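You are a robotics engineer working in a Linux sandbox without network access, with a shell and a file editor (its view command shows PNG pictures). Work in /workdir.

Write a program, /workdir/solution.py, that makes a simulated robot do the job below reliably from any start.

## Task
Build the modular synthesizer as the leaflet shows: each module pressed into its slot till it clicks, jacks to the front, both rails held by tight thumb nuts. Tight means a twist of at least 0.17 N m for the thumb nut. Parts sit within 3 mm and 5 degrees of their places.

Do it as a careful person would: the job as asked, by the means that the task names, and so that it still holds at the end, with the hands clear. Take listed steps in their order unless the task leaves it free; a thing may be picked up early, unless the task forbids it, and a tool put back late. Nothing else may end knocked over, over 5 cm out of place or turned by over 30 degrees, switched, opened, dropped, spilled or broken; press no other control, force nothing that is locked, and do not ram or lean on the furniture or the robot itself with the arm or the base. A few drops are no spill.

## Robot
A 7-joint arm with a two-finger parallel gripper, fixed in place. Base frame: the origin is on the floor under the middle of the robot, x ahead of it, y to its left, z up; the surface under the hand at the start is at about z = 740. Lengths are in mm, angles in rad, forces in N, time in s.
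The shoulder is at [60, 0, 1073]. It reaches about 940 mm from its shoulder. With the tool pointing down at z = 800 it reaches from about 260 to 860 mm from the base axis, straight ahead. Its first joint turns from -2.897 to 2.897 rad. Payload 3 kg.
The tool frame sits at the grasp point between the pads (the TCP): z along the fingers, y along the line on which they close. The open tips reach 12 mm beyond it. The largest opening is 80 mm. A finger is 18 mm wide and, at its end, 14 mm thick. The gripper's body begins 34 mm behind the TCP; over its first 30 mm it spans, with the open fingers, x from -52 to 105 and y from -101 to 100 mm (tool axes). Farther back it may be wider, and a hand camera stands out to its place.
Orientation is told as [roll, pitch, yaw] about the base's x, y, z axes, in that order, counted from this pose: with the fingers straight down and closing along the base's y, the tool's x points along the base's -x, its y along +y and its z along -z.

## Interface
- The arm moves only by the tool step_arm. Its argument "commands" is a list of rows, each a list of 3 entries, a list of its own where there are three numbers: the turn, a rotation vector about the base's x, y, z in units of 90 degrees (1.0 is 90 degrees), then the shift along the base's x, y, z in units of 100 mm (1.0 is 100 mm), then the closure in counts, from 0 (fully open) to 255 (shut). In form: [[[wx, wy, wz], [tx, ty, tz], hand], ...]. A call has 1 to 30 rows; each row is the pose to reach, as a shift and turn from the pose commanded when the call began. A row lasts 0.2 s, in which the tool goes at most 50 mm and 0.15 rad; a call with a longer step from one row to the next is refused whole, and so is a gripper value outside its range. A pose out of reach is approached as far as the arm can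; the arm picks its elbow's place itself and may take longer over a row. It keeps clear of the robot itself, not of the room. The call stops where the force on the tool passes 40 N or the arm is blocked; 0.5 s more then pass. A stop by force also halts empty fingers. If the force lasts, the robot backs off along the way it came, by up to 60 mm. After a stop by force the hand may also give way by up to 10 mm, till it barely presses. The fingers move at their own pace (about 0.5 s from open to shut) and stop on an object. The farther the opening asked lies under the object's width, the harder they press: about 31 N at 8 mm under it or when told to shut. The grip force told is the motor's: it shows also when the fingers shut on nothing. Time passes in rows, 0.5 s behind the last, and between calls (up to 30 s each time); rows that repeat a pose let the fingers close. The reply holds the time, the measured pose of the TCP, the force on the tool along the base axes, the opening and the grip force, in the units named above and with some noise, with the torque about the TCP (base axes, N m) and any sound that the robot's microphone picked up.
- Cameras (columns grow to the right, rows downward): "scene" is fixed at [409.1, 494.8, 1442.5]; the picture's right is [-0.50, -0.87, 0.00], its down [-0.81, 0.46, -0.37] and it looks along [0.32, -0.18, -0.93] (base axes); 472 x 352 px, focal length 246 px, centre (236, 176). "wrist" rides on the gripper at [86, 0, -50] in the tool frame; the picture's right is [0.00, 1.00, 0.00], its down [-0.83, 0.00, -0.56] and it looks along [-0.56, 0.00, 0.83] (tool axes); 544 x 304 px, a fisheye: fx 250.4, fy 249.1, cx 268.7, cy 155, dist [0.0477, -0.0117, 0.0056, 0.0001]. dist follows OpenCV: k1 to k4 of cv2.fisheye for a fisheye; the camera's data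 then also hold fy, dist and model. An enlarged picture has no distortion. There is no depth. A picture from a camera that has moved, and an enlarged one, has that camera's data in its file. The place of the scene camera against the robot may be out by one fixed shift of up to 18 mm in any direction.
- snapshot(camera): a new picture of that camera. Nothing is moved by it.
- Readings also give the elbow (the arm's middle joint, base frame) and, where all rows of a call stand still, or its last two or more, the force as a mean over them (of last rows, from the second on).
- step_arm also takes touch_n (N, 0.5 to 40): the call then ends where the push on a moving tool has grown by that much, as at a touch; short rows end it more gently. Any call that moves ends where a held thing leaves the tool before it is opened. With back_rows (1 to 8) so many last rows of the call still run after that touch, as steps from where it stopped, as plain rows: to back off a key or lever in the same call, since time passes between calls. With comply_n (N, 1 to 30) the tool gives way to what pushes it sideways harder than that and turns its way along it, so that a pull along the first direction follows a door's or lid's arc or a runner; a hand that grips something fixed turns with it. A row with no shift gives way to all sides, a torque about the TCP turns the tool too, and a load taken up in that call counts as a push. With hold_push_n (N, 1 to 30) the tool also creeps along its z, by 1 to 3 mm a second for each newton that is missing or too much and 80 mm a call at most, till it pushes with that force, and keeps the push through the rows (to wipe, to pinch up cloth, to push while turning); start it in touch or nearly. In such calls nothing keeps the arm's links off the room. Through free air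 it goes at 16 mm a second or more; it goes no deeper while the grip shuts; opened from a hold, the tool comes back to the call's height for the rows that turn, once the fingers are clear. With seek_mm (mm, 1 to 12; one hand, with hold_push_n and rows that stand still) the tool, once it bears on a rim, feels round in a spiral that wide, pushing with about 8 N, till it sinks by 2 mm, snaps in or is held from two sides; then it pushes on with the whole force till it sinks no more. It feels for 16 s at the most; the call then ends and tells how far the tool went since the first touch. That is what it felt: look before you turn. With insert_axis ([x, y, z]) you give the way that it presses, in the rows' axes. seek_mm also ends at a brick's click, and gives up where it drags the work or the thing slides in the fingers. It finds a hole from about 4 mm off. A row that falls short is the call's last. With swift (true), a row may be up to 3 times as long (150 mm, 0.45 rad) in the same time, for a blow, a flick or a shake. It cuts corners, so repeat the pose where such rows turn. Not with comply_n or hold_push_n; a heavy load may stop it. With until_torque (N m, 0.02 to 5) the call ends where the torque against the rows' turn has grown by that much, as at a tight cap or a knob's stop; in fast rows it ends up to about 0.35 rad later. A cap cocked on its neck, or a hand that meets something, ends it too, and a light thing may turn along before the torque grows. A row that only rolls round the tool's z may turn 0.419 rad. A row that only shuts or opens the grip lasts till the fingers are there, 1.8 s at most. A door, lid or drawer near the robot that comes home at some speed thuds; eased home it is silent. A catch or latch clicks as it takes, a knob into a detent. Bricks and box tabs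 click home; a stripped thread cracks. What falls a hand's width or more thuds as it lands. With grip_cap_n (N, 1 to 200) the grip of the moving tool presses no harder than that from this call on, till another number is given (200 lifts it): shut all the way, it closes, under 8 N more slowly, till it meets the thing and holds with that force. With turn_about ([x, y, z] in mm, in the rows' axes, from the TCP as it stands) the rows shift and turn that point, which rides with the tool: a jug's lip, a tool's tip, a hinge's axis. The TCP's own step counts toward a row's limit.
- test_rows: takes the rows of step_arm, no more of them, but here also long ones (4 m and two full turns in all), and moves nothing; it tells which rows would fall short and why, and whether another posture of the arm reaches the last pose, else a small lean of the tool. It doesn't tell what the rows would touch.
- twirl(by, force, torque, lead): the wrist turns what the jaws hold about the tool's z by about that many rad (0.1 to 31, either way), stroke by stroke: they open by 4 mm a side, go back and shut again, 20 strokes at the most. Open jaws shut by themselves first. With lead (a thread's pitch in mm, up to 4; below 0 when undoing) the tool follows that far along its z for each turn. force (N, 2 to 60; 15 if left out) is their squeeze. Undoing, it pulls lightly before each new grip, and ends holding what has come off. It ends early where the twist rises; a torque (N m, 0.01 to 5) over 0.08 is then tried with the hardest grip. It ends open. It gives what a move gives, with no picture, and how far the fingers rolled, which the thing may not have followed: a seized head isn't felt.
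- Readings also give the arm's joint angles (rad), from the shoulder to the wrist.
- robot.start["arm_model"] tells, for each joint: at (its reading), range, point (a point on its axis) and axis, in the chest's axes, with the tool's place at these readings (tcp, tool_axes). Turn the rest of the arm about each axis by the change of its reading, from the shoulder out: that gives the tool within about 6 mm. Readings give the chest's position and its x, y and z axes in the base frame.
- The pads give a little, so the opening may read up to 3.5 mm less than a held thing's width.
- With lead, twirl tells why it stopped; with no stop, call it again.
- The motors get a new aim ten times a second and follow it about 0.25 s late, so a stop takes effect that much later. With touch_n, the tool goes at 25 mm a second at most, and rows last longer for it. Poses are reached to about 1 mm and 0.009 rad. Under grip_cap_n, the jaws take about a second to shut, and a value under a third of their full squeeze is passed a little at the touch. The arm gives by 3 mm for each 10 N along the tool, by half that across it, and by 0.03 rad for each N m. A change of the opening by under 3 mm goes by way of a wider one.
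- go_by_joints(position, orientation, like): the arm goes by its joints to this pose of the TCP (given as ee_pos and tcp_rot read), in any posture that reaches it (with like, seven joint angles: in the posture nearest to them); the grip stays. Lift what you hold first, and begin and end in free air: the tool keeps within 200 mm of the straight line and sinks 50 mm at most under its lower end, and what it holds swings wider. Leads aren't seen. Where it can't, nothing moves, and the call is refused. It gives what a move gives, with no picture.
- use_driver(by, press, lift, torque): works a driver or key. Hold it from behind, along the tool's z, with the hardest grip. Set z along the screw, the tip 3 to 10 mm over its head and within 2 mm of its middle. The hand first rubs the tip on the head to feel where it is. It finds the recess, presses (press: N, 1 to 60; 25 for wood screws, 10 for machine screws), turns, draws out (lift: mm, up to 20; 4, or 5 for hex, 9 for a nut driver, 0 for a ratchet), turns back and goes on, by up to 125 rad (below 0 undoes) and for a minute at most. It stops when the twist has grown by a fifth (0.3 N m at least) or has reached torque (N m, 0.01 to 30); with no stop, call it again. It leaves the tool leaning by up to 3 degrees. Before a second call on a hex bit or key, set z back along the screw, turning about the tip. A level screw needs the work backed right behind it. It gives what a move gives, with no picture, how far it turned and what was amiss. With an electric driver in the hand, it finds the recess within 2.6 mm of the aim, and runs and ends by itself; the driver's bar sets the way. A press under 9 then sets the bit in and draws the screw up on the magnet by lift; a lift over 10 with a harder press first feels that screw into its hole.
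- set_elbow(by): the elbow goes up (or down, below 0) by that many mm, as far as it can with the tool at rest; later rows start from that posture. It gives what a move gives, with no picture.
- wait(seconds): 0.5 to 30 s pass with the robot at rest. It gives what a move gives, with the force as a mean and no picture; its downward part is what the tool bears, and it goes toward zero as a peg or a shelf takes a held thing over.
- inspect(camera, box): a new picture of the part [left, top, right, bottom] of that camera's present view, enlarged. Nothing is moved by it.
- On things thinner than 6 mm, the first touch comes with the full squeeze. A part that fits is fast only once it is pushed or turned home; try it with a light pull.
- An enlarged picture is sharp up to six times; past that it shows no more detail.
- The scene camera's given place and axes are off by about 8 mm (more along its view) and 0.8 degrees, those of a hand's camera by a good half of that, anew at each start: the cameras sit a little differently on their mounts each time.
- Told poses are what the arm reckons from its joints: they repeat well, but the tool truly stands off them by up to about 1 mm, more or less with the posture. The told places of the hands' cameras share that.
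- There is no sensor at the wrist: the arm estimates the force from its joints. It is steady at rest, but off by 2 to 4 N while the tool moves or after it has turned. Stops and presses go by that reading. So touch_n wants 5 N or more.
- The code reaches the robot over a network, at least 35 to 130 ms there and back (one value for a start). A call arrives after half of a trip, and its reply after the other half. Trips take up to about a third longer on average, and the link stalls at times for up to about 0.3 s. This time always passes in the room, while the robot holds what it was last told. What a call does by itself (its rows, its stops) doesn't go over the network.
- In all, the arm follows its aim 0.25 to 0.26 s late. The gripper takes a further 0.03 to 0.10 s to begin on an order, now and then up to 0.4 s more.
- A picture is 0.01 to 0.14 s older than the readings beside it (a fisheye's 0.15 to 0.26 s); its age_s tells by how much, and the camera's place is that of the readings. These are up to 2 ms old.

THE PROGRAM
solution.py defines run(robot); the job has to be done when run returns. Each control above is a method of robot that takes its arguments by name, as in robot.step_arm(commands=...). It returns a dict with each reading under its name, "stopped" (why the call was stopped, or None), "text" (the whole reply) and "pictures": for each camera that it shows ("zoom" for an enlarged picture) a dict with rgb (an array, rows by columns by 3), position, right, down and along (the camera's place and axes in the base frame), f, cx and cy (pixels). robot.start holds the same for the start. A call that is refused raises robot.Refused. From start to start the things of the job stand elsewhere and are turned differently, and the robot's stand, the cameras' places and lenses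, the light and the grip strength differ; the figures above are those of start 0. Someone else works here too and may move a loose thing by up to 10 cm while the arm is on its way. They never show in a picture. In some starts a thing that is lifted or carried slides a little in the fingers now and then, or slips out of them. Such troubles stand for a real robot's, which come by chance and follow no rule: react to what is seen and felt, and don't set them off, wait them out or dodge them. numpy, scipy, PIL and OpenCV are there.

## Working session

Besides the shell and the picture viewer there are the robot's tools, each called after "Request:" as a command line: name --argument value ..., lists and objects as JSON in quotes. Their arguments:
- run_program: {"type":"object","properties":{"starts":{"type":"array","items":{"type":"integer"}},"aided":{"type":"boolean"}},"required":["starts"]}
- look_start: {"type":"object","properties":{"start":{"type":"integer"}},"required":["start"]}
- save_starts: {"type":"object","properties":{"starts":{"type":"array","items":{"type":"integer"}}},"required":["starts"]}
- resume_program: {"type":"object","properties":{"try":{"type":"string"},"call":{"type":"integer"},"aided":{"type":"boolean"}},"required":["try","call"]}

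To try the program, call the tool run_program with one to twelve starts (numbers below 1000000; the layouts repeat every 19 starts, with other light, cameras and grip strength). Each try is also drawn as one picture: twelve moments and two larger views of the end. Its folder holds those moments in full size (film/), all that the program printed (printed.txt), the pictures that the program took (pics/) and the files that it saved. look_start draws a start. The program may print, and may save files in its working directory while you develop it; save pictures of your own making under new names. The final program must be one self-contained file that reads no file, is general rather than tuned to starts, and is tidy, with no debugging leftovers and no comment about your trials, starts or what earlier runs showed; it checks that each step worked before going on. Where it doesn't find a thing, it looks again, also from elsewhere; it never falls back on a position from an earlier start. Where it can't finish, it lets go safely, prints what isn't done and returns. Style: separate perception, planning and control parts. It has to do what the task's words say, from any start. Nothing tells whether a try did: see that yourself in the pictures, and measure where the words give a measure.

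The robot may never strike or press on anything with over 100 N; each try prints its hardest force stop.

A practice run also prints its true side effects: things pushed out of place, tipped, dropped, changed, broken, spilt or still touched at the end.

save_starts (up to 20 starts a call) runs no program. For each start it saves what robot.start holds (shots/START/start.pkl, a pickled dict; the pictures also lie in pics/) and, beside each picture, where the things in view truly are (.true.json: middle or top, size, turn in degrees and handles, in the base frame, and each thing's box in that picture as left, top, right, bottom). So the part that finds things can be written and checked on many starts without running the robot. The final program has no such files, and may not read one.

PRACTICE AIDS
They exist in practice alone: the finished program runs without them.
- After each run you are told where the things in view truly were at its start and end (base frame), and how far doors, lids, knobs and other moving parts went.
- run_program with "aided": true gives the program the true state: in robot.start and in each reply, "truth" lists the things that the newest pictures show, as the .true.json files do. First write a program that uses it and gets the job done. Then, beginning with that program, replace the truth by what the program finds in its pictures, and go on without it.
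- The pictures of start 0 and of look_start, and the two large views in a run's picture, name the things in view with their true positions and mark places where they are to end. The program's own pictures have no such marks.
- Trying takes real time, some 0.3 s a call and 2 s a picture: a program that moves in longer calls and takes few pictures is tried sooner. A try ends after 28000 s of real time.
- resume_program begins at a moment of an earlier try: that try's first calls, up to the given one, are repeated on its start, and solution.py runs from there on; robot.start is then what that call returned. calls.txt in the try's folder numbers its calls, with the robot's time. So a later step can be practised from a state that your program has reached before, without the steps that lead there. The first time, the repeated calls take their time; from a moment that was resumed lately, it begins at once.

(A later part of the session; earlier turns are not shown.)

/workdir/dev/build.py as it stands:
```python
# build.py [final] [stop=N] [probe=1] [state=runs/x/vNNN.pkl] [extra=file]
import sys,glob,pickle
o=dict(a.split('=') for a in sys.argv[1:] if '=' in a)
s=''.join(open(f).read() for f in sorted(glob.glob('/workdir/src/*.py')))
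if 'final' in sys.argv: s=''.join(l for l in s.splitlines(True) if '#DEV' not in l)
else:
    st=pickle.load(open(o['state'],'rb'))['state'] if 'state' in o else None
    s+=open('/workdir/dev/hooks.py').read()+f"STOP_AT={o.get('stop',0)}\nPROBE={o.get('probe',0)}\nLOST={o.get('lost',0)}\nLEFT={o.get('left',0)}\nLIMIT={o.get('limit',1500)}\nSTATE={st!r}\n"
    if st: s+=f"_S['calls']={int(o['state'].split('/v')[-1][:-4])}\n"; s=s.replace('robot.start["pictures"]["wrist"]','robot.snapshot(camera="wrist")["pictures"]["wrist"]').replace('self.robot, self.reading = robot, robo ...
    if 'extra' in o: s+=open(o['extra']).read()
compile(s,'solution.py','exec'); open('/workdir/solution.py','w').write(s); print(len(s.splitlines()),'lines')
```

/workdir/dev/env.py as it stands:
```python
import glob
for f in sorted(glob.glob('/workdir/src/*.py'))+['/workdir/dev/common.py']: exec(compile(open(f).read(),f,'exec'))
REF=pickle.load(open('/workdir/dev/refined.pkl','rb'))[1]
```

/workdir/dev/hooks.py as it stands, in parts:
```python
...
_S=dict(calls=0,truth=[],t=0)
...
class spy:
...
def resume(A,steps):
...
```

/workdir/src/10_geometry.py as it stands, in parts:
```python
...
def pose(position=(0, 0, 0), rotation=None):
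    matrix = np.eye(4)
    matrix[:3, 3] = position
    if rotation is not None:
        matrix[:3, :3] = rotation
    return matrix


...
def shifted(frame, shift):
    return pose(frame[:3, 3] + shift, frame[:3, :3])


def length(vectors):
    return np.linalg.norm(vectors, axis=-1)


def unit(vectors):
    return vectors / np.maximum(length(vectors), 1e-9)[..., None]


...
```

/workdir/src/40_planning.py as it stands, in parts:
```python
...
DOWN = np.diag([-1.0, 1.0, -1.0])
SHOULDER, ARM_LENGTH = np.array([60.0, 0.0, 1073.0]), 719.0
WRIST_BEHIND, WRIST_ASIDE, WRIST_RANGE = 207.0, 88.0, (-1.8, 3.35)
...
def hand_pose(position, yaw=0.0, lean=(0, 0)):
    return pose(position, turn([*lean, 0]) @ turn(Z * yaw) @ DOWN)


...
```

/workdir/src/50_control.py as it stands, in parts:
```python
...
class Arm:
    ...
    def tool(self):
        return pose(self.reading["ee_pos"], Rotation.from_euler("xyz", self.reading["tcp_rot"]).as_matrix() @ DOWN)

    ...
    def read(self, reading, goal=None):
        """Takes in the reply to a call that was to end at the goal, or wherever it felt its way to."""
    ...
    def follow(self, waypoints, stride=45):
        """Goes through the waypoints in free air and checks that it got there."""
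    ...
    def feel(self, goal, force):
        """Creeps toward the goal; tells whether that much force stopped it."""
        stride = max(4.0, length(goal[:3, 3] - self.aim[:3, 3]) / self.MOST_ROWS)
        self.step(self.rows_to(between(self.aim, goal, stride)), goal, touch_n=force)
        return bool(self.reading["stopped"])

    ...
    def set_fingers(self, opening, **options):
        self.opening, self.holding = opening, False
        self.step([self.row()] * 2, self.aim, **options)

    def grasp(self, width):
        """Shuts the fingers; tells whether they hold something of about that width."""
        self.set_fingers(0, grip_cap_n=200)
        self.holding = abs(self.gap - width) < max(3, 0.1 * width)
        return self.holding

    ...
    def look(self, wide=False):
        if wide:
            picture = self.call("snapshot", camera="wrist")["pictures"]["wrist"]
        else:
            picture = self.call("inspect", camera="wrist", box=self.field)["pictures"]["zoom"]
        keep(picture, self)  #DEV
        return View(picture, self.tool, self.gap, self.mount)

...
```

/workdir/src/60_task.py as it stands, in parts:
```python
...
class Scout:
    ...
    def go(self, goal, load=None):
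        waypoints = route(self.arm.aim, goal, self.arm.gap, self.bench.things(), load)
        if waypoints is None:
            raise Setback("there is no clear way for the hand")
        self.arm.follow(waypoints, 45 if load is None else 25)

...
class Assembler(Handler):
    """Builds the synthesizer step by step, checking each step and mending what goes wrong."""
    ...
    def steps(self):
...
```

```bash
cd /workdir && ls runs/038_start1001 | grep -v '^v' ; sed -n '318,335p' runs/038_start1001/calls.txt | cut -c1-400; awk '$1>=345 && $1<=530' runs/038_start1001/log.txt | sed 's/  */ /g' | cut -c1-150 | grep -v unreachable | head -60
```

```text
calls.txt
film
film.png
log.txt
pics
printed.txt
solution.py
318 476.4 s test_rows
319 477.8 s step_arm
320 482.4 s step_arm
321 482.4 s inspect
322 484.6 s step_arm
323 485.8 s step_arm
324 487.0 s step_arm
325 492.3 s step_arm
326 494.5 s step_arm
327 494.6 s inspect
328 496.8 s step_arm
329 498.0 s step_arm
330 499.4 s step_arm
331 500.3 s step_arm
332 501.7 s step_arm
333 501.7 s test_rows
334 501.8 s test_rows
335 501.9 s test_rows
353 t508 . [490.4, 347.3, 892.7] [0.016, -0.316, 0.897] F [0.2, -0.7, 0.7] Tz -0.05 g 79.9 0.2
353 t508 RESYNC [-1.46 -2.49 -2.24 1.26 0.11 0.11]
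354 t509 . [490.7, 348.3, 892.8] [0.016, -0.316, 0.897] F [0.7, 0.0, 0.5] Tz -0.08 g 79.9 0.1 out of reach, approached as far as the arm can: row 1 (r
379 t509 turned 0.56
379 t509 confirm output [512.27 375.39 785.45] [-0.84 -0.35 0.02 -0. -0. -0.85] 0.66 | err [-0.73 -0.61 -0.55] yaw -1.0 tilt 0
503 t509 take output [512.27 375.39 817.84 -0.02 -0.01 -0.6 ] 26.0 0.82
504 t529 . [490.7, 348.3, 892.8] [0.016, -0.316, 0.897] F [0.89, -0.01, 0.8] Tz -0.08 g 26.2 0.1
505 t532 . [494.6, 374.6, 840.5] [0.01, -0.613, -0.021] F [-1.2, -0.7, 1.0] Tz 0.07 g 26.2 0.1
505 t532 RESYNC [-0.73 -1.07 -2.1 0.46 -0.75 0.07]
506 t532 . [495.1, 374.8, 842.8] [0.002, -0.602, -0.016] F [-0.3, 0.0, 1.4] Tz 0.07 g 26.2 0.0
507 t532 still [-0.29 0.82 0.2 0.24 -0.41 0.26] 0.67
508 t535 . [511.5, 374.9, 818.0] [0.004, -0.602, -0.016] F [0.3, -0.3, 0.4] Tz 0.12 g 26.2 0.1
509 t536 . [511.3, 375.1, 818.1] [0.002, -0.602, -0.016] F [-0.23, 0.0, 0.49] Tz 0.12 g 19.2 42.0
510 t537 . [512.5, 375.5, 828.0] [0.004, -0.602, -0.016] F [0.4, -0.4, -1.9] Tz 0.01 g 19.2 42.0
511 t542 . [454.4, 412.0, 844.1] [-0.661, 0.529, 2.138] F [5.5, 3.4, -3.9] Tz -0.47 g 19.2 42.2
512 t545 . [433.1, 425.1, 790.2] [-0.002, 0.897, 3.142] F [7.1, 3.6, -4.2] Tz -0.42 g 19.2 42.1
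513 t545 held output [-0.14 -1.67 0.42 0.05 -0.57 -0.51] 0.69 | err [ 0.35 -1.22 0.15] yaw 178.0 tilt 86
514 t548 . [433.9, 426.3, 775.5] [0.0, 0.901, -3.135] F [2.0, 1.4, 1.7] Tz 0.06 g 19.2 42.2 stopped in row 5: the force on the tool changed by as much
515 t549 . [434.0, 426.2, 775.5] [-0.003, 0.892, -3.138] F [0.89, 0.32, 0.94] Tz 0.03 g 27.1 0.1
516 t551 . [413.5, 426.2, 791.4] [-0.004, 0.894, -3.136] F [2.6, -1.0, 0.2] Tz -0.06 g 27.1 0.1
517 t552 . [413.6, 425.2, 850.2] [-0.009, 0.894, -3.134] F [0.6, -0.6, 0.2] Tz -0.07 g 27.1 0.0 out of reach, approached as far as the arm can: row 2 
517 t552 RESYNC [ -0.13 -1.45 -13.53 0.37 -0.22 0.42]
518 t552 . [414.0, 423.5, 856.8] [-0.021, 0.897, 3.138] F [1.8, -1.0, 0.4] Tz -0.04 g 27.1 0.1 out of reach, approached as far as the arm can: row 1 (
518 t552 RESYNC [ 0.27 -3.15 -6.93 0.8 -0.39 0.32]
518 t552 SETBACK the arm fell short of its aim
519 t554 . [398.5, 422.4, 867.4] [-0.024, 0.897, -3.14] F [0.2, 0.7, 0.6] Tz -0.19 g 27.1 0.0 out of reach, approached as far as the arm can: row 4 (r
519 t554 RESYNC [ 0.13 -0.74 -56.33 0.11 -0. 0.43]
520 t554 . [398.0, 421.6, 876.5] [-0.038, 0.899, 3.133] F [-0.7, 0.7, 1.3] Tz -0.02 g 27.1 0.1 out of reach, approached as far as the arm can: row 1 (
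520 t554 RESYNC [ -0.37 -1.54 -47.23 0.61 -0.12 0.48]
520 t554 ===== output module
521 t556 . [398.0, 421.6, 876.4] [-0.038, 0.899, 3.133] F [-0.57, 0.49, 1.34] Tz 0.03 g 79.9 0.1
529 t561 . [539.9, 107.3, 972.9] [-0.124, -0.309, 1.014] F [-5.5, -2.0, 1.6] Tz -0.19 g 79.9 0.1
530 t562 . [552.5, 78.6, 981.4] [0.0, -0.297, 0.799] F [-5.4, -4.7, 2.1] Tz 0.1 g 79.9 0.0
```

```bash
cd /workdir && cat runs/038_start1002/printed.txt | head -40; awk '$1>=85 && $1<=290' runs/038_start1002/log.txt | sed 's/  */ /g' | cut -c1-150 | awk '/unreachable/{n++; if(n%15!=1) next} {print}' | head -70
```

```text
DROP oscillator call 34 row 6 -> [ -54. -288.   18.] yaw -102.0 tilt 86
oscillator module: dropped
oscillator module: the arm fell short of its aim
oscillator module: the arm was stopped in row 2: the arm was blocked (arm near the robot's body); the commanded pose is now the measured one
oscillator module: the arm was stopped in row 3: the arm was blocked (arm near the robot's body); the commanded pose is now the measured one
oscillator module: the arm was stopped in row 17: the arm was blocked (arm near the robot's body); the commanded pose is now the measured one
DROP filter call 368 row 8 -> [-33. 155.  63.] yaw -90.0 tilt 49
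filter module: dropped
DROP delay call 472 row 9 -> [  19. -314.   18.] yaw -103.0 tilt 86
delay module: dropped
DROP output call 577 row 8 -> [ -5. -90.  73.] yaw -72.0 tilt 56
output module: dropped
DROP rail call 648 row 9 -> [-26.   1.  61.] yaw -90.0 tilt 90
back rail: dropped
front rail: the hand cannot get at the rail
front rail: the hand cannot get at the rail
front rail: the hand cannot get at the rail
front rail: the hand cannot get at the rail
Not done: front rail, back left nut, front left nut, back right nut, front right nut, final check
85 t136 . [466.0, -20.7, 987.1] [0.0, 0.15, 1.599] F [1.9, 3.0, -3.7] Tz 0.12 g 79.9 0.1
88 t139 . [412.0, -28.1, 979.0] [-0.001, -0.049, 0.398] F [1.4, -0.2, -1.5] Tz 0.13 g 79.9 0.0
91 t142 . [452.6, 4.1, 986.6] [-0.002, 0.15, -0.703] F [-0.5, 1.4, -0.5] Tz 0.22 g 79.9 0.0
92 t142 found oscillator [465.87 -3.67 773.21] 1.54 0.47 True
94 t164 . [478.7, -4.2, 886.9] [-0.005, 0.105, 0.0] F [0.0, 1.8, 0.5] Tz 0.2 g 79.9 0.2
97 t166 . [467.1, -2.5, 887.5] [0.0, -0.004, 0.9] F [2.8, 1.2, -2.2] Tz 0.27 g 79.9 0.1
100 t170 . [466.8, -5.1, 887.5] [-0.005, 0.0, -0.899] F [-0.2, 2.1, -1.1] Tz 0.06 g 79.9 0.0
103 t173 . [522.4, -4.0, 873.4] [-0.002, 0.499, 0.0] F [-1.5, 3.3, -1.1] Tz 0.42 g 79.9 0.1
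104 t173 turned 0.43
104 t173 confirm oscillator [466.55 -4.39 771.38] [ 0.64 -0.57 -2.64 0.09 1.47 0.27] 0.48 | err [ 0.55 -0.39 -0.62] yaw -180.0 tilt 86
105 t173 unreachable would fall short: row 8 (row 8: joint 7 at its end (1 is at the shoulder); short by 12.0 mm and 0.209 rad; another posture of the
106 t173 take oscillator [434.39 -4.54 773.34 3.15 -0.01 -0.71] 34.0 1.17
107 t184 . [522.3, -4.0, 873.5] [-0.002, 0.499, -0.002] F [-0.29, 4.57, -0.9] Tz 0.45 g 34.0 0.0
108 t189 . [452.7, -4.4, 823.6] [-0.256, 0.133, 2.026] F [3.4, 1.7, -3.2] Tz 0.16 g 34.0 0.1
109 t190 . [437.9, -4.5, 813.4] [-0.281, 0.363, 2.449] F [2.7, 3.0, -3.6] Tz 0.17 g 34.0 0.1 out of reach, approached as far as the arm can: row 6 (ro
109 t190 RESYNC [ 23.06 -0.11 17.31 20.6 13.91 -31.2 ]
110 t191 . [437.8, -4.5, 813.3] [-0.278, 0.37, 2.468] F [3.2, 2.4, -4.1] Tz 0.12 g 34.0 0.0 out of reach, approached as far as the arm can: row 1 (row
110 t191 RESYNC [ 22.96 -0.11 17.21 20.15 13.77 -30.19]
110 t191 SETBACK the arm fell short of its aim
111 t193 . [429.3, -3.8, 852.9] [-0.274, 0.368, 2.468] F [2.9, 2.2, -5.5] Tz 0.11 g 34.0 0.1 out of reach, approached as far as the arm can: row 5 (ro
111 t193 RESYNC [ 0.36 0.65 -71.3 -0.1 0.22 -0.08]
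112 t195 . [429.3, -4.4, 865.8] [-0.274, 0.367, 2.468] F [3.8, 1.6, -4.4] Tz 0.13 g 34.0 0.0 out of reach, approached as far as the arm can: row 1 (ro
112 t195 RESYNC [ 0.36 0.05 -58.4 -0.06 0.27 -0.08]
112 t195 ===== oscillator module
113 t196 . [429.4, -4.5, 865.8] [-0.274, 0.367, 2.468] F [3.6, 2.27, -4.19] Tz 0.1 g 79.9 0.1
128 t196 unreachable would fall short: row 1, 2, 3 (row 1: the arm would meet the robot's body; short by 77.0 mm and 0.506 rad; another posture of the
133 t198 . [433.1, 2.2, 869.2] [-0.295, 0.344, 2.403] F [3.8, 2.6, -5.0] Tz 0.09 g 79.9 0.1 stops so far: 1 stopped in row 2: the arm was blocked (arm
133 t198 SETBACK the arm was stopped in row 2: the arm was blocked (arm near the robot's body); the commanded pose is now the measured one
134 t199 . [432.7, 2.3, 869.0] [-0.293, 0.344, 2.405] F [3.8, 3.0, -4.1] Tz 0.09 g 79.9 0.1 out of reach, approached as far as the arm can: row 1 (row
134 t199 RESYNC [ 8.29 0.05 -55.2 -0.08 0.07 0.08]
135 t200 . [432.7, 2.3, 869.0] [-0.293, 0.344, 2.405] F [3.8, 3.0, -4.5] Tz 0.09 g 79.9 0.1 out of reach, approached as far as the arm can: row 1 (row
135 t200 RESYNC [ 8.29 0.05 -55.2 -0.08 0.07 0.08]
135 t200 ===== oscillator module
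147 t200 unreachable would fall short: row 1, 2, 3, 4 (row 1: the arm would meet the robot's body; short by 23.0 mm and 0.611 rad; another posture of 
162 t200 unreachable would fall short: row 1, 2, 3, 4, 5 (row 1: the arm would meet the robot's body; short by 18.0 mm and 0.663 rad; another posture 
173 t203 . [436.2, 3.2, 869.3] [-0.291, 0.288, 2.313] F [2.5, 2.3, -4.7] Tz 0.24 g 79.9 0.0 stops so far: 2 stopped in row 3: the arm was blocked (arm
173 t203 SETBACK the arm was stopped in row 3: the arm was blocked (arm near the robot's body); the commanded pose is now the measured one
174 t205 . [428.1, 2.8, 894.7] [-0.298, 0.291, 2.309] F [4.1, 2.7, -4.6] Tz 0.11 g 79.9 0.0 out of reach, approached as far as the arm can: row 3 (row
174 t205 RESYNC [ -0.19 -0.53 -29.5 0.13 -0.4 -0.11]
175 t206 . [428.1, 2.8, 895.8] [-0.3, 0.295, 2.309] F [5.1, 2.9, -4.3] Tz 0.12 g 79.9 0.1 out of reach, approached as far as the arm can: row 1 (row 1
175 t206 RESYNC [ -0.19 -0.53 -28.4 0.04 -0.64 -0.08]
175 t206 ===== oscillator module
181 t206 unreachable would fall short: row 1, 2, 3 (row 1: joint 3 at its end (1 is at the shoulder); short by 15.0 mm and 0.559 rad; another posture 
186 t210 . [426.4, -3.8, 883.0] [-0.173, -0.372, 0.447] F [2.2, 1.4, -2.2] Tz 0.02 g 79.9 0.0 stops so far: 3 stopped in row 17: the arm was blocked (
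186 t210 SETBACK the arm was stopped in row 17: the arm was blocked (arm near the robot's body); the commanded pose is now the measured one
187 t211 . [421.1, -3.6, 892.9] [-0.175, -0.372, 0.45] F [1.2, 2.2, -2.7] Tz 0.0 g 79.9 0.1 out of reach, approached as far as the arm can: row 1 (row
187 t211 RESYNC [ 2.65 0.19 -31.3 -0.1 -0.05 0.13]
188 t214 . [418.9, -4.1, 924.5] [-0.173, -0.374, 0.45] F [1.1, 1.7, -2.7] Tz 0.12 g 79.9 0.1 stops so far: 3
188 t214 ===== oscillator module
199 t216 . [528.7, 152.0, 956.2] [0.002, -0.501, 0.796] F [1.4, 0.4, -3.1] Tz 0.19 g 79.9 0.0 stops so far: 3
203 t216 unreachable would fall short: row 1, 2 (row 1: joint 6, 7 at its end (1 is at the shoulder); short by 82.0 mm and 0.454 rad; another posture 
218 t216 unreachable would fall short: row 1, 2, 3 (row 1: joint 6, 7 at its end (1 is at the shoulder); short by 51.0 mm and 0.384 rad; another postu
224 t216 located [633.39 260.01 754.59] [ 1.09 0.71 0.39 -0. 0. -0.07] 0.68
232 t221 . [444.6, -6.0, 882.3] [0.005, -0.21, 0.002] F [0.5, 0.1, -1.1] Tz 0.14 g 79.9 0.1 stops so far: 3
232 t221 RESYNC [-0.55 -1.22 -1.91 0.28 -0.57 0.17]
233 t222 . [444.6, -6.0, 882.3] [0.005, -0.21, 0.002] F [0.4, 0.2, -0.9] Tz 0.13 g 79.9 0.0 out of reach, approached as far as the arm can: row 1 (row
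237 t222 unreachable would fall short: row 1, 2 (row 1: joint 6, 7 at its end (1 is at the shoulder); short by 31.0 mm and 0.349 rad; another posture 
239 t225 . [456.0, -18.2, 883.1] [-0.002, -0.159, 0.899] F [1.6, 1.7, -2.9] Tz 0.19 g 79.9 0.0 stops so far: 3
239 t225 RESYNC [-1.07 -1.24 -2.04 0.33 -0.41 -0.07]
240 t226 . [456.2, -16.8, 883.0] [0.0, -0.159, 0.897] F [0.6, 1.6, -3.3] Tz 0.17 g 79.9 0.1 stops so far: 3
256 t226 unreachable would fall short: row 1, 2 (row 1: joint 5, 6 at its end (1 is at the shoulder); short by 50.0 mm and 0.559 rad; another posture 
265 t226 turned 0.49
265 t226 confirm oscillator [466.85 -3.53 772.63] [ 0.33 0.87 1.68 0.59 -0.77 -0.01] 0.6 | err [0.85 0.47 0.63] yaw -180.0 tilt 86
266 t226 take oscillator [434.67 -3.69 774.16 3.15 0. -0.72] 34.0 1.19
267 t236 . [456.2, -16.4, 883.0] [-0.005, -0.158, 0.904] F [0.96, 1.95, -3.43] Tz 0.17 g 34.3 0.1 stops so far: 3
268 t241 . [416.3, -4.3, 800.5] [-0.07, 0.691, 3.028] F [3.9, 3.0, -5.0] Tz 0.07 g 34.3 0.1 stops so far: 3
269 t242 . [415.0, -4.0, 796.8] [0.012, 0.724, -3.129] F [4.0, 3.3, -4.9] Tz 0.05 g 34.3 0.0 stops so far: 3
270 t242 still [-3.2 0.33 -1.31 -0.28 0.46 0.18] 0.66
271 t244 . [434.6, -3.2, 774.2] [0.011, 0.724, -3.129] F [-1.0, -1.0, 0.6] Tz 0.03 g 34.3 0.1 stops so far: 3
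272 t246 . [434.6, -3.3, 774.2] [0.011, 0.724, -3.131] F [-0.32, -0.88, 0.84] Tz -0.01 g 19.5 27.7 stops so far: 3
```

```bash
cd /workdir && cat > /tmp/b.py <<'E'
exec(open('/workdir/dev/env.py').read())
import re
UPPER,FORE,KINK=326.6,392.8,0.21
def bend(tool):
    wrist=tool[...,:3,3]-WRIST_BEHIND*tool[...,:3,2]-SHOULDER
    out=unit(wrist*[1,1,0])
    a=np.arctan2((tool[...,:3,2]*out).sum(-1),-tool[...,2,2])
    r,h=length(wrist[...,:2])-WRIST_ASIDE*np.cos(a),wrist[...,2]-WRIST_ASIDE*np.sin(a)
    d=np.hypot(r,h)
    return np.arctan2(r,-h)-np.arccos(np.clip((d*d+FORE**2-UPPER**2)/(2*d*FORE),-1,1))-KINK-a
for R in sorted(glob.glob('runs/0[23]*')):
    if not os.path.exists(R+'/log.txt'): continue
    rows=[];un=[]
    for l in open(R+'/log.txt'):
        m=re.match(r'(\d+) t\d+ +\. (\[.*?\]) (\[.*?\])',l)
        if m:
            T=pose(eval(m[2]),Rotation.from_euler('xyz',eval(m[3])).as_matrix()@DOWN)
            rows.append((int(m[1]),bend(T),'out of reach' in l))
        if 'unreachable' in l: un.append(int(l.split()[0]))
    if not rows: continue
    rows=np.array(rows,float); k=rows[:,1].argmin()
    print(R,'min bend %.2f at %d'%(rows[k,1],rows[k,0]),'n<-.2',(rows[:,1]<-.2).sum(),'oor',rows[rows[:,2]>0,0][:5],'unreach',len(un),un[:3])
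E
python3 /tmp/b.py; cat dev/t_plan.py
```

```text
runs/022_start27 min bend 0.32 at 220 n<-.2 0 oor [] unreach 3 [272, 354, 355]
runs/022_start40 min bend 0.36 at 199 n<-.2 0 oor [50.] unreach 820 [47, 211, 212]
runs/022_start60 min bend 0.14 at 158 n<-.2 0 oor [49.] unreach 322 [262, 304, 305]
runs/022_start62 min bend 0.25 at 259 n<-.2 0 oor [] unreach 0 []
runs/024_start100 min bend 0.24 at 211 n<-.2 0 oor [] unreach 0 []
runs/024_start101 min bend -0.01 at 436 n<-.2 0 oor [] unreach 0 []
runs/024_start102 min bend 0.28 at 206 n<-.2 0 oor [] unreach 0 []
runs/024_start103 min bend 0.33 at 193 n<-.2 0 oor [] unreach 0 []
runs/024_start104 min bend 0.28 at 193 n<-.2 0 oor [] unreach 0 []
runs/024_start97 min bend 0.36 at 193 n<-.2 0 oor [] unreach 0 []
runs/024_start98 min bend 0.17 at 138 n<-.2 0 oor [] unreach 0 []
runs/024_start99 min bend 0.28 at 205 n<-.2 0 oor [] unreach 0 []
runs/025_start105 min bend 0.28 at 228 n<-.2 0 oor [] unreach 0 []
runs/025_start106 min bend 0.31 at 199 n<-.2 0 oor [] unreach 0 []
runs/025_start107 min bend 0.23 at 209 n<-.2 0 oor [] unreach 0 []
runs/025_start108 min bend 0.20 at 212 n<-.2 0 oor [] unreach 0 []
runs/025_start109 min bend 0.24 at 275 n<-.2 0 oor [] unreach 8 [215, 216, 217]
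runs/025_start110 min bend -0.33 at 205 n<-.2 5 oor [] unreach 0 []
runs/025_start97 min bend -0.27 at 103 n<-.2 5 oor [] unreach 0 []
runs/025_start98 min bend 0.23 at 295 n<-.2 0 oor [] unreach 8 [234, 235, 236]
runs/026_start110 min bend 0.57 at 197 n<-.2 0 oor [] unreach 0 []
runs/028_start111 min bend 0.34 at 223 n<-.2 0 oor [] unreach 0 []
runs/029_start100 min bend -0.31 at 488 n<-.2 5 oor [] unreach 1 [527]
runs/029_start101 min bend 0.32 at 41 n<-.2 0 oor [] unreach 12 [554, 555, 556]
runs/029_start102 min bend 0.38 at 14 n<-.2 0 oor [] unreach 0 []
runs/029_start97 min bend 0.44 at 14 n<-.2 0 oor [] unreach 33 [283, 305, 309]
runs/029_start98 min bend 0.40 at 14 n<-.2 0 oor [] unreach 96 [218, 219, 220]
runs/029_start99 min bend 0.39 at 14 n<-.2 0 oor [] unreach 15 [211, 212, 213]
runs/030_start99 min bend -1.00 at 118 n<-.2 7 oor [] unreach 0 []
runs/031_start102 min bend -0.14 at 91 n<-.2 0 oor [] unreach 0 []
runs/032_start98 min bend -0.26 at 159 n<-.2 4 oor [] unreach 0 []
runs/033_start97 min bend -1.15 at 164 n<-.2 10 oor [132. 133.] unreach 24 [117, 118, 119]
runs/034_start106 min bend 0.42 at 274 n<-.2 0 oor [] unreach 0 []
runs/035_start106 min bend 0.75 at 314 n<-.2 0 oor [] unreach 0 []
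runs/036_start106 min bend 0.21 at 314 n<-.2 0 oor [] unreach 0 []
runs/037_start106 min bend -0.70 at 415 n<-.2 8 oor [] unreach 0 []
runs/038_start1001 min bend -0.43 at 514 n<-.2 21 oor [354. 517. 518. 519. 520.] unreach 186 [151, 152, 333]
runs/038_start1002 min bend -1.21 at 269 n<-.2 21 oor [109. 110. 111. 112. 134.] unreach 136 [105, 114, 115]
runs/038_start1003 min bend -0.54 at 281 n<-.2 6 oor [] unreach 0 []
runs/038_start1004 min bend -0.84 at 76 n<-.2 7 oor [] unreach 0 []
runs/039_start1003 min bend 0.37 at 405 n<-.2 0 oor [] unreach 0 []
exec(open('/workdir/dev/env.py').read())
VERBOSE=False
def plan(thing,grips,goals,b,rel=0): return next(transfers(thing,grips,goals,b,rel),(None,None))
def chain(b,th,seat):
    for k in range(6):
        t0=time.time()
        g,goal=plan(th,possible_grips(th,b,True),[b.case.frame@seat.frame],b,seat.release)
        if g: print('   exact',hand_numbers(g.tool)[3:],'%.1fs'%(time.time()-t0)); return k
        def shift(th,shun=None):
            grips=list(possible_grips(th,b,False))
            for roll in resting_rolls(th):
                g,goal=plan(th,grips,resting_places(th,b,roll,shun),b)
                if g:
                    print('   shift',th.name,len(grips),'w',g.width,hand_numbers(g.tool)[3:],'->',hand_numbers(goal@g.hold)[3:],'roll',roll,carry(inverse(b.case.frame),goal[:3,3]),goal[:2,2],'%.1fs'%(time.time()-t0))
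                    to=0 if roll<1 else (1.571 if th.shape is NUT else 1.507 if roll<1.7 else 2.007)
                    if roll:
                        ax=unit(np.cross(Z,goal[:3,2])); R=turn(ax*(to-tilt(goal)))@goal[:3,:3]
                        goal=pose(goal[:3,3],R); goal[2,3]=b.floor-min(th.shape.solids.skin(4)@R[2])
                    th.frame=goal; return True
            print('   no shift',th.name,len(grips),'%.1fs'%(time.time()-t0))
        if not (shift(th) or any(shift(o,th) for o in neighbours(th,b))): print('   FAIL'); return None
if __name__=='__main__' and len(sys.argv)==1:
  if not os.path.exists('/workdir/dev/fallen.pkl'):
    out=[]
    for R,key,ns in (('029_start97','oscillator',(141,144,147,150)),('029_start98','noise',(70,73,76,79)),('029_start99','oscillator',(42,45,48,51)),('029_start101','noise',(111,114,117,120)),('029_start102','oscillator',(42,45,48,51))):
        vs=[lv(R,n) for n in ns]; b=vs[0].bench; b.take_stock(vs,True)
        L=lambda ts:[(t.name,t.frame.tolist(),float(t.match)) for t in ts if t]
        out.append((R,key,dict(case=L([b.case]),leaflet=L([b.leaflet]),loose=L(b.loose),fitted=L(b.fitted))))
    pickle.dump(out,open('/workdir/dev/fallen.pkl','wb'))
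  for R,key,st in pickle.load(open('/workdir/dev/fallen.pkl','rb')):
    b=bench_from(st); th=[t for t in b.loose if t.name==key][0]
    print(R,key,carry(inverse(b.case.frame),th.middle),np.degrees(tilt(th.frame)),th.frame[:3,2]); chain(b,th,seat_of_module(key))
```

```bash
cd /workdir && cat dev/x_rail.py; grep -n "=====\|take\|DROP" runs/038_start1004/log.txt | head -40; grep -h "slipped" runs/0*/printed.txt | sort | uniq -c
```

```text
def run(robot):
    robot=spy(robot); A=Assembler(robot); resume(A,list(A.steps())); b=A.bench; arm=A.arm; b.loose=[t for t in b.loose if t.name!='rail']
    def tr():
        arm.look(wide=True); x=min([t for t in _S['truth'] if t['name'].startswith('clamp')],key=lambda t:t['centre'][0]); print(x['centre'],x['yaw'],x['tilt'],arm.tool[:3,3],arm.reading['contact_force']); return x
    A.go(hand_pose((585,60,790))); arm.set_fingers(0); arm.feel(hand_pose((585,60,768)),6); tr()
    r=robot.step_arm(commands=arm.rows_to(between(arm.aim,shifted(arm.aim,Y*110),8)),hold_push_n=5); arm.read(r); print(r['text'][-300:])
    arm.follow([shifted(arm.aim,Z*60)]); x=tr()
    for off in (50,90,125):
        arm.set_fingers(30); c=np.array(x['centre'],float); a=np.radians(x['yaw'])+np.pi; p=c+off*np.array([np.cos(a),np.sin(a),0])+Z*9
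        A.go(hand_pose(p+Z*30,a)); arm.feel(hand_pose(p,a),9); arm.grasp(16); arm.follow([shifted(arm.aim,Z*50)],10); robot.wait(seconds=4); print(off); tr()
        arm.feel(hand_pose(p,a),7); arm.set_fingers(30); arm.follow([shifted(arm.aim,Z*60)]); x=tr()
1:0 t0 ===== finding the kit
28:21 t20 ===== oscillator module
32:25 t33 take oscillator [ 680.23 -154.02  813.62    0.      0.      0.  ] 34.0 0.0
41:34 t46 DROP oscillator call 34 row 10 -> [ -9. -74.  70.] yaw 64.0 tilt 90
45:36 t49 ===== oscillator module
60:64 t107 take oscillator [737.76  67.77 821.45   1.1   -0.68   0.36] 34.0 1.25
81:91 t151 take oscillator [ 565.55 -102.89  814.03   -1.58   -0.      0.  ] 34.0 0.0
109:116 t190 ===== noise module
113:120 t193 take noise [679.5  440.56 813.71  -0.     0.     0.  ] 34.0 0.0
141:145 t228 ===== noise module
153:154 t244 ===== filter module
161:159 t248 take filter [680.12 375.75 814.15   0.     0.     0.  ] 34.0 0.0
189:184 t283 ===== envelope module
196:197 t296 take envelope [610.12 315.2  813.98   0.01  -0.     0.  ] 34.0 0.0
224:222 t332 ===== delay module
228:226 t335 take delay [ 679.41 -219.17  813.39    0.      0.      0.  ] 34.0 0.0
256:251 t369 ===== output module
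260:255 t372 take output [680.32 -89.08 814.4    0.    -0.     0.  ] 34.0 0.0
288:280 t405 ===== back rail
292:284 t407 take rail [605.22 111.4  774.88  -1.57  -0.     0.  ] 30.0 0.0
311:306 t440 ===== front rail
315:310 t446 take rail [557.38 111.54 774.51   1.57  -0.     0.  ] 30.0 0.0
334:332 t475 ===== back left nut
337:336 t480 take nut [794.75 311.39 769.48  -1.05  -0.26  -0.15] 38.4 0.35
346:345 t494 DROP nut call 345 row 7 -> [ 66. 126.  75.] yaw -90.0 tilt 0
350:347 t497 ===== back left nut
365:376 t549 ===== front left nut
368:380 t552 take nut [810.8  367.25 768.97   0.52   0.15  -0.26] 38.4 0.24
385:394 t578 ===== back right nut
390:400 t584 take nut [795.7  -88.68 767.61   1.31  -0.    -0.  ] 38.4 0.04
399:409 t598 DROP nut call 409 row 7 -> [  66. -128.   74.] yaw -90.0 tilt 0
403:411 t601 ===== back right nut
418:440 t660 ===== front right nut
421:444 t664 take nut [ 795.31 -159.05  767.73    0.     -0.     -0.  ] 38.4 0.0
438:458 t685 ===== final check
      1 back rail: the part has slipped out of the fingers
      1 envelope module: the part has slipped out of the fingers
      3 filter module: the part has slipped out of the fingers
      1 front rail: the part has slipped out of the fingers
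      1 front right nut: the part has slipped out of the fingers
      1 noise module: the part has slipped out of the fingers
```

```bash
cd /workdir && ls runs/038_start1004/v28* && cat > dev/x_rail.py <<'E'

def run(robot):
    robot=spy(robot); A=Assembler(robot); resume(A,list(A.steps())); b=A.bench; arm=A.arm; b.loose=[t for t in b.loose if t.name!='rail']
    def tr():
        arm.look(wide=True); x=min([t for t in _S['truth'] if t['name'].startswith('clamp')],key=lambda t:t['centre'][0]); print(x['centre'],x['yaw'],x['tilt'],x['foot_top_z'],arm.tool[:3,3],arm.reading['contact_force'],arm.reading['ft_torque'],arm.reading['grasp_force']); return x
    A.go(hand_pose((570,110,900))); x=tr()
    for off in (40,80,105,125):
        arm.set_fingers(30); c=np.array(x['centre'],float); a=np.radians(x['yaw'])+np.pi; p=c+off*np.array([np.cos(a),np.sin(a),0])+Z*9
        A.go(hand_pose(p+Z*30,a)); arm.feel(hand_pose(p,a),9); arm.grasp(16); arm.follow([shifted(arm.aim,Z*40)],10); robot.wait(seconds=4); print(off); tr()
        arm.feel(hand_pose(p,a),7); arm.set_fingers(30); arm.follow([shifted(arm.aim,Z*60)]); x=tr()
E
python3 dev/build.py state=runs/038_start1004/v283.pkl extra=dev/x_rail.py
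```

```text
runs/038_start1004/v280.pkl
runs/038_start1004/v283.pkl
runs/038_start1004/v287.pkl
1904 lines
```

Request:
resume_program --try "038_start1004" --call 283 --aided true

```text
start 1004: the program ran to its end; ended at 482 s after 48 calls; force stops 0; side effects: none; picture: runs/040_start1004/film.png
truly, at the start (base frame, mm): clamp rail middle [606.0, 110.0, 766.0], turned -90.0 degrees; clamp rail middle [558.0, 110.0, 766.0], turned -90.0 degrees; oscillator module middle [680.0, -155.0, 786.0], turned -90.0 degrees; noise module middle [680.0, 440.0, 786.0], turned -90.0 degrees; filter module middle [680.0, 375.0, 786.0], turned -90.0 degrees; envelope module middle [680.0, 310.0, 786.0], turned -90.0 degrees; delay module middle [680.0, -220.0, 786.0], turned -90.0 degrees; output module middle [680.0, -90.0, 786.0], turned -90.0 degrees; thumb nut middle [811.0, 366.0, 760.0], turned -90.0 degrees; thumb nut middle [795.0, 310.0, 760.0], turned -90.0 degrees; thumb nut middle [795.0, -90.0, 760.0], turned -90.0 degrees; thumb nut middle [795.0, -160.0, 760.0], turned -90.0 degrees; module case middle [732.0, 110.0, 790.0], turned -90.0 degrees; grey kit board middle [680.0, 110.0, 753.0], turned -90.0 degrees
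truly, at the end (base frame, mm): clamp rail middle [606.0, 110.0, 766.0], turned -90.0 degrees; clamp rail middle [558.0, 109.0, 766.0], turned -90.0 degrees; oscillator module middle [732.0, 208.0, 794.0], turned -90.0 degrees; noise module middle [732.0, 169.0, 794.0], turned -90.0 degrees; filter module middle [732.0, 130.0, 794.0], turned -90.0 degrees; envelope module middle [732.0, 91.0, 794.0], turned -90.0 degrees; delay module middle [732.0, 52.0, 794.0], turned -90.0 degrees; output module middle [732.0, 13.0, 794.0], turned -90.0 degrees; thumb nut middle [811.0, 366.0, 760.0], turned -90.0 degrees; thumb nut middle [795.0, 310.0, 760.0], turned -90.0 degrees; thumb nut middle [795.0, -90.0, 760.0], turned -90.0 degrees; grey kit board middle [680.0, 110.0, 753.0], turned -90.0 degrees; module case middle [732.0, 110.0, 790.0], turned -90.0 degrees; yellow t-shirt middle [650.0, 644.0, 775.0], its own corners (two of the hem, then the upper outer ends) [[645.0, 563.0, 742.0], [627.0, 639.0, 741.0], [748.0, 660.0, 741.0], [577.0, 583.0, 743.0]], the middle of its top edge [702.0, 736.0, 742.0], 17% lying open; synthesizer leaflet middle [958.0, 49.0, 873.0], turned -86.0 degrees
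[558.0, 110.0, 766.0] -90.0 0 [762.0, 770.0] [569.4 109.7 900.6] [-1.1, 2.3, 1.1] [-0.07, 0.08, 0.08] 0.0
40
[558.0, 110.0, 805.0] -90.0 0 [801.0, 809.0] [557.7 149.9 815.3] [-3.2, -2.1, -2.4] [0.31, -0.32, -0.13] 29.1
[558.0, 110.0, 766.0] -90.0 0 [762.0, 770.0] [557.6 149.9 835.1] [3.2, 2.4, -2.8] [-0.34, 0.57, -0.02] 0.1
80
[558.0, 110.0, 799.0] -90.0 5 [782.0, 815.0] [557.9 189.5 815.2] [1.4, -0.7, -0.2] [0.11, -0.05, 0.07] 29.0
[558.0, 110.0, 766.0] -90.0 0 [762.0, 770.0] [557.5 190.3 835.2] [-0.6, 1.5, -0.3] [-0.1, -0.19, -0.26] 0.1
105
[558.0, 110.0, 806.0] -90.0 0 [801.0, 810.0] [557.3 215.  815.4] [1.0, -0.4, -4.6] [0.34, 0.06, -0.18] 29.3
[558.0, 110.0, 766.0] -90.0 0 [762.0, 770.0] [557.3 215.  834.9] [-1.0, -1.0, 2.6] [0.15, 0.02, 0.06] 0.0
125
[558.0, 110.0, 806.0] -90.0 0 [801.0, 810.0] [557.6 234.9 815. ] [1.4, 0.2, -1.1] [0.12, -0.06, -0.14] 29.2
[558.0, 109.0, 766.0] -90.0 0 [762.0, 770.0] [557.7 234.4 835.3] [0.5, 0.4, -0.4] [-0.16, 0.11, 0.11] 0.0
```

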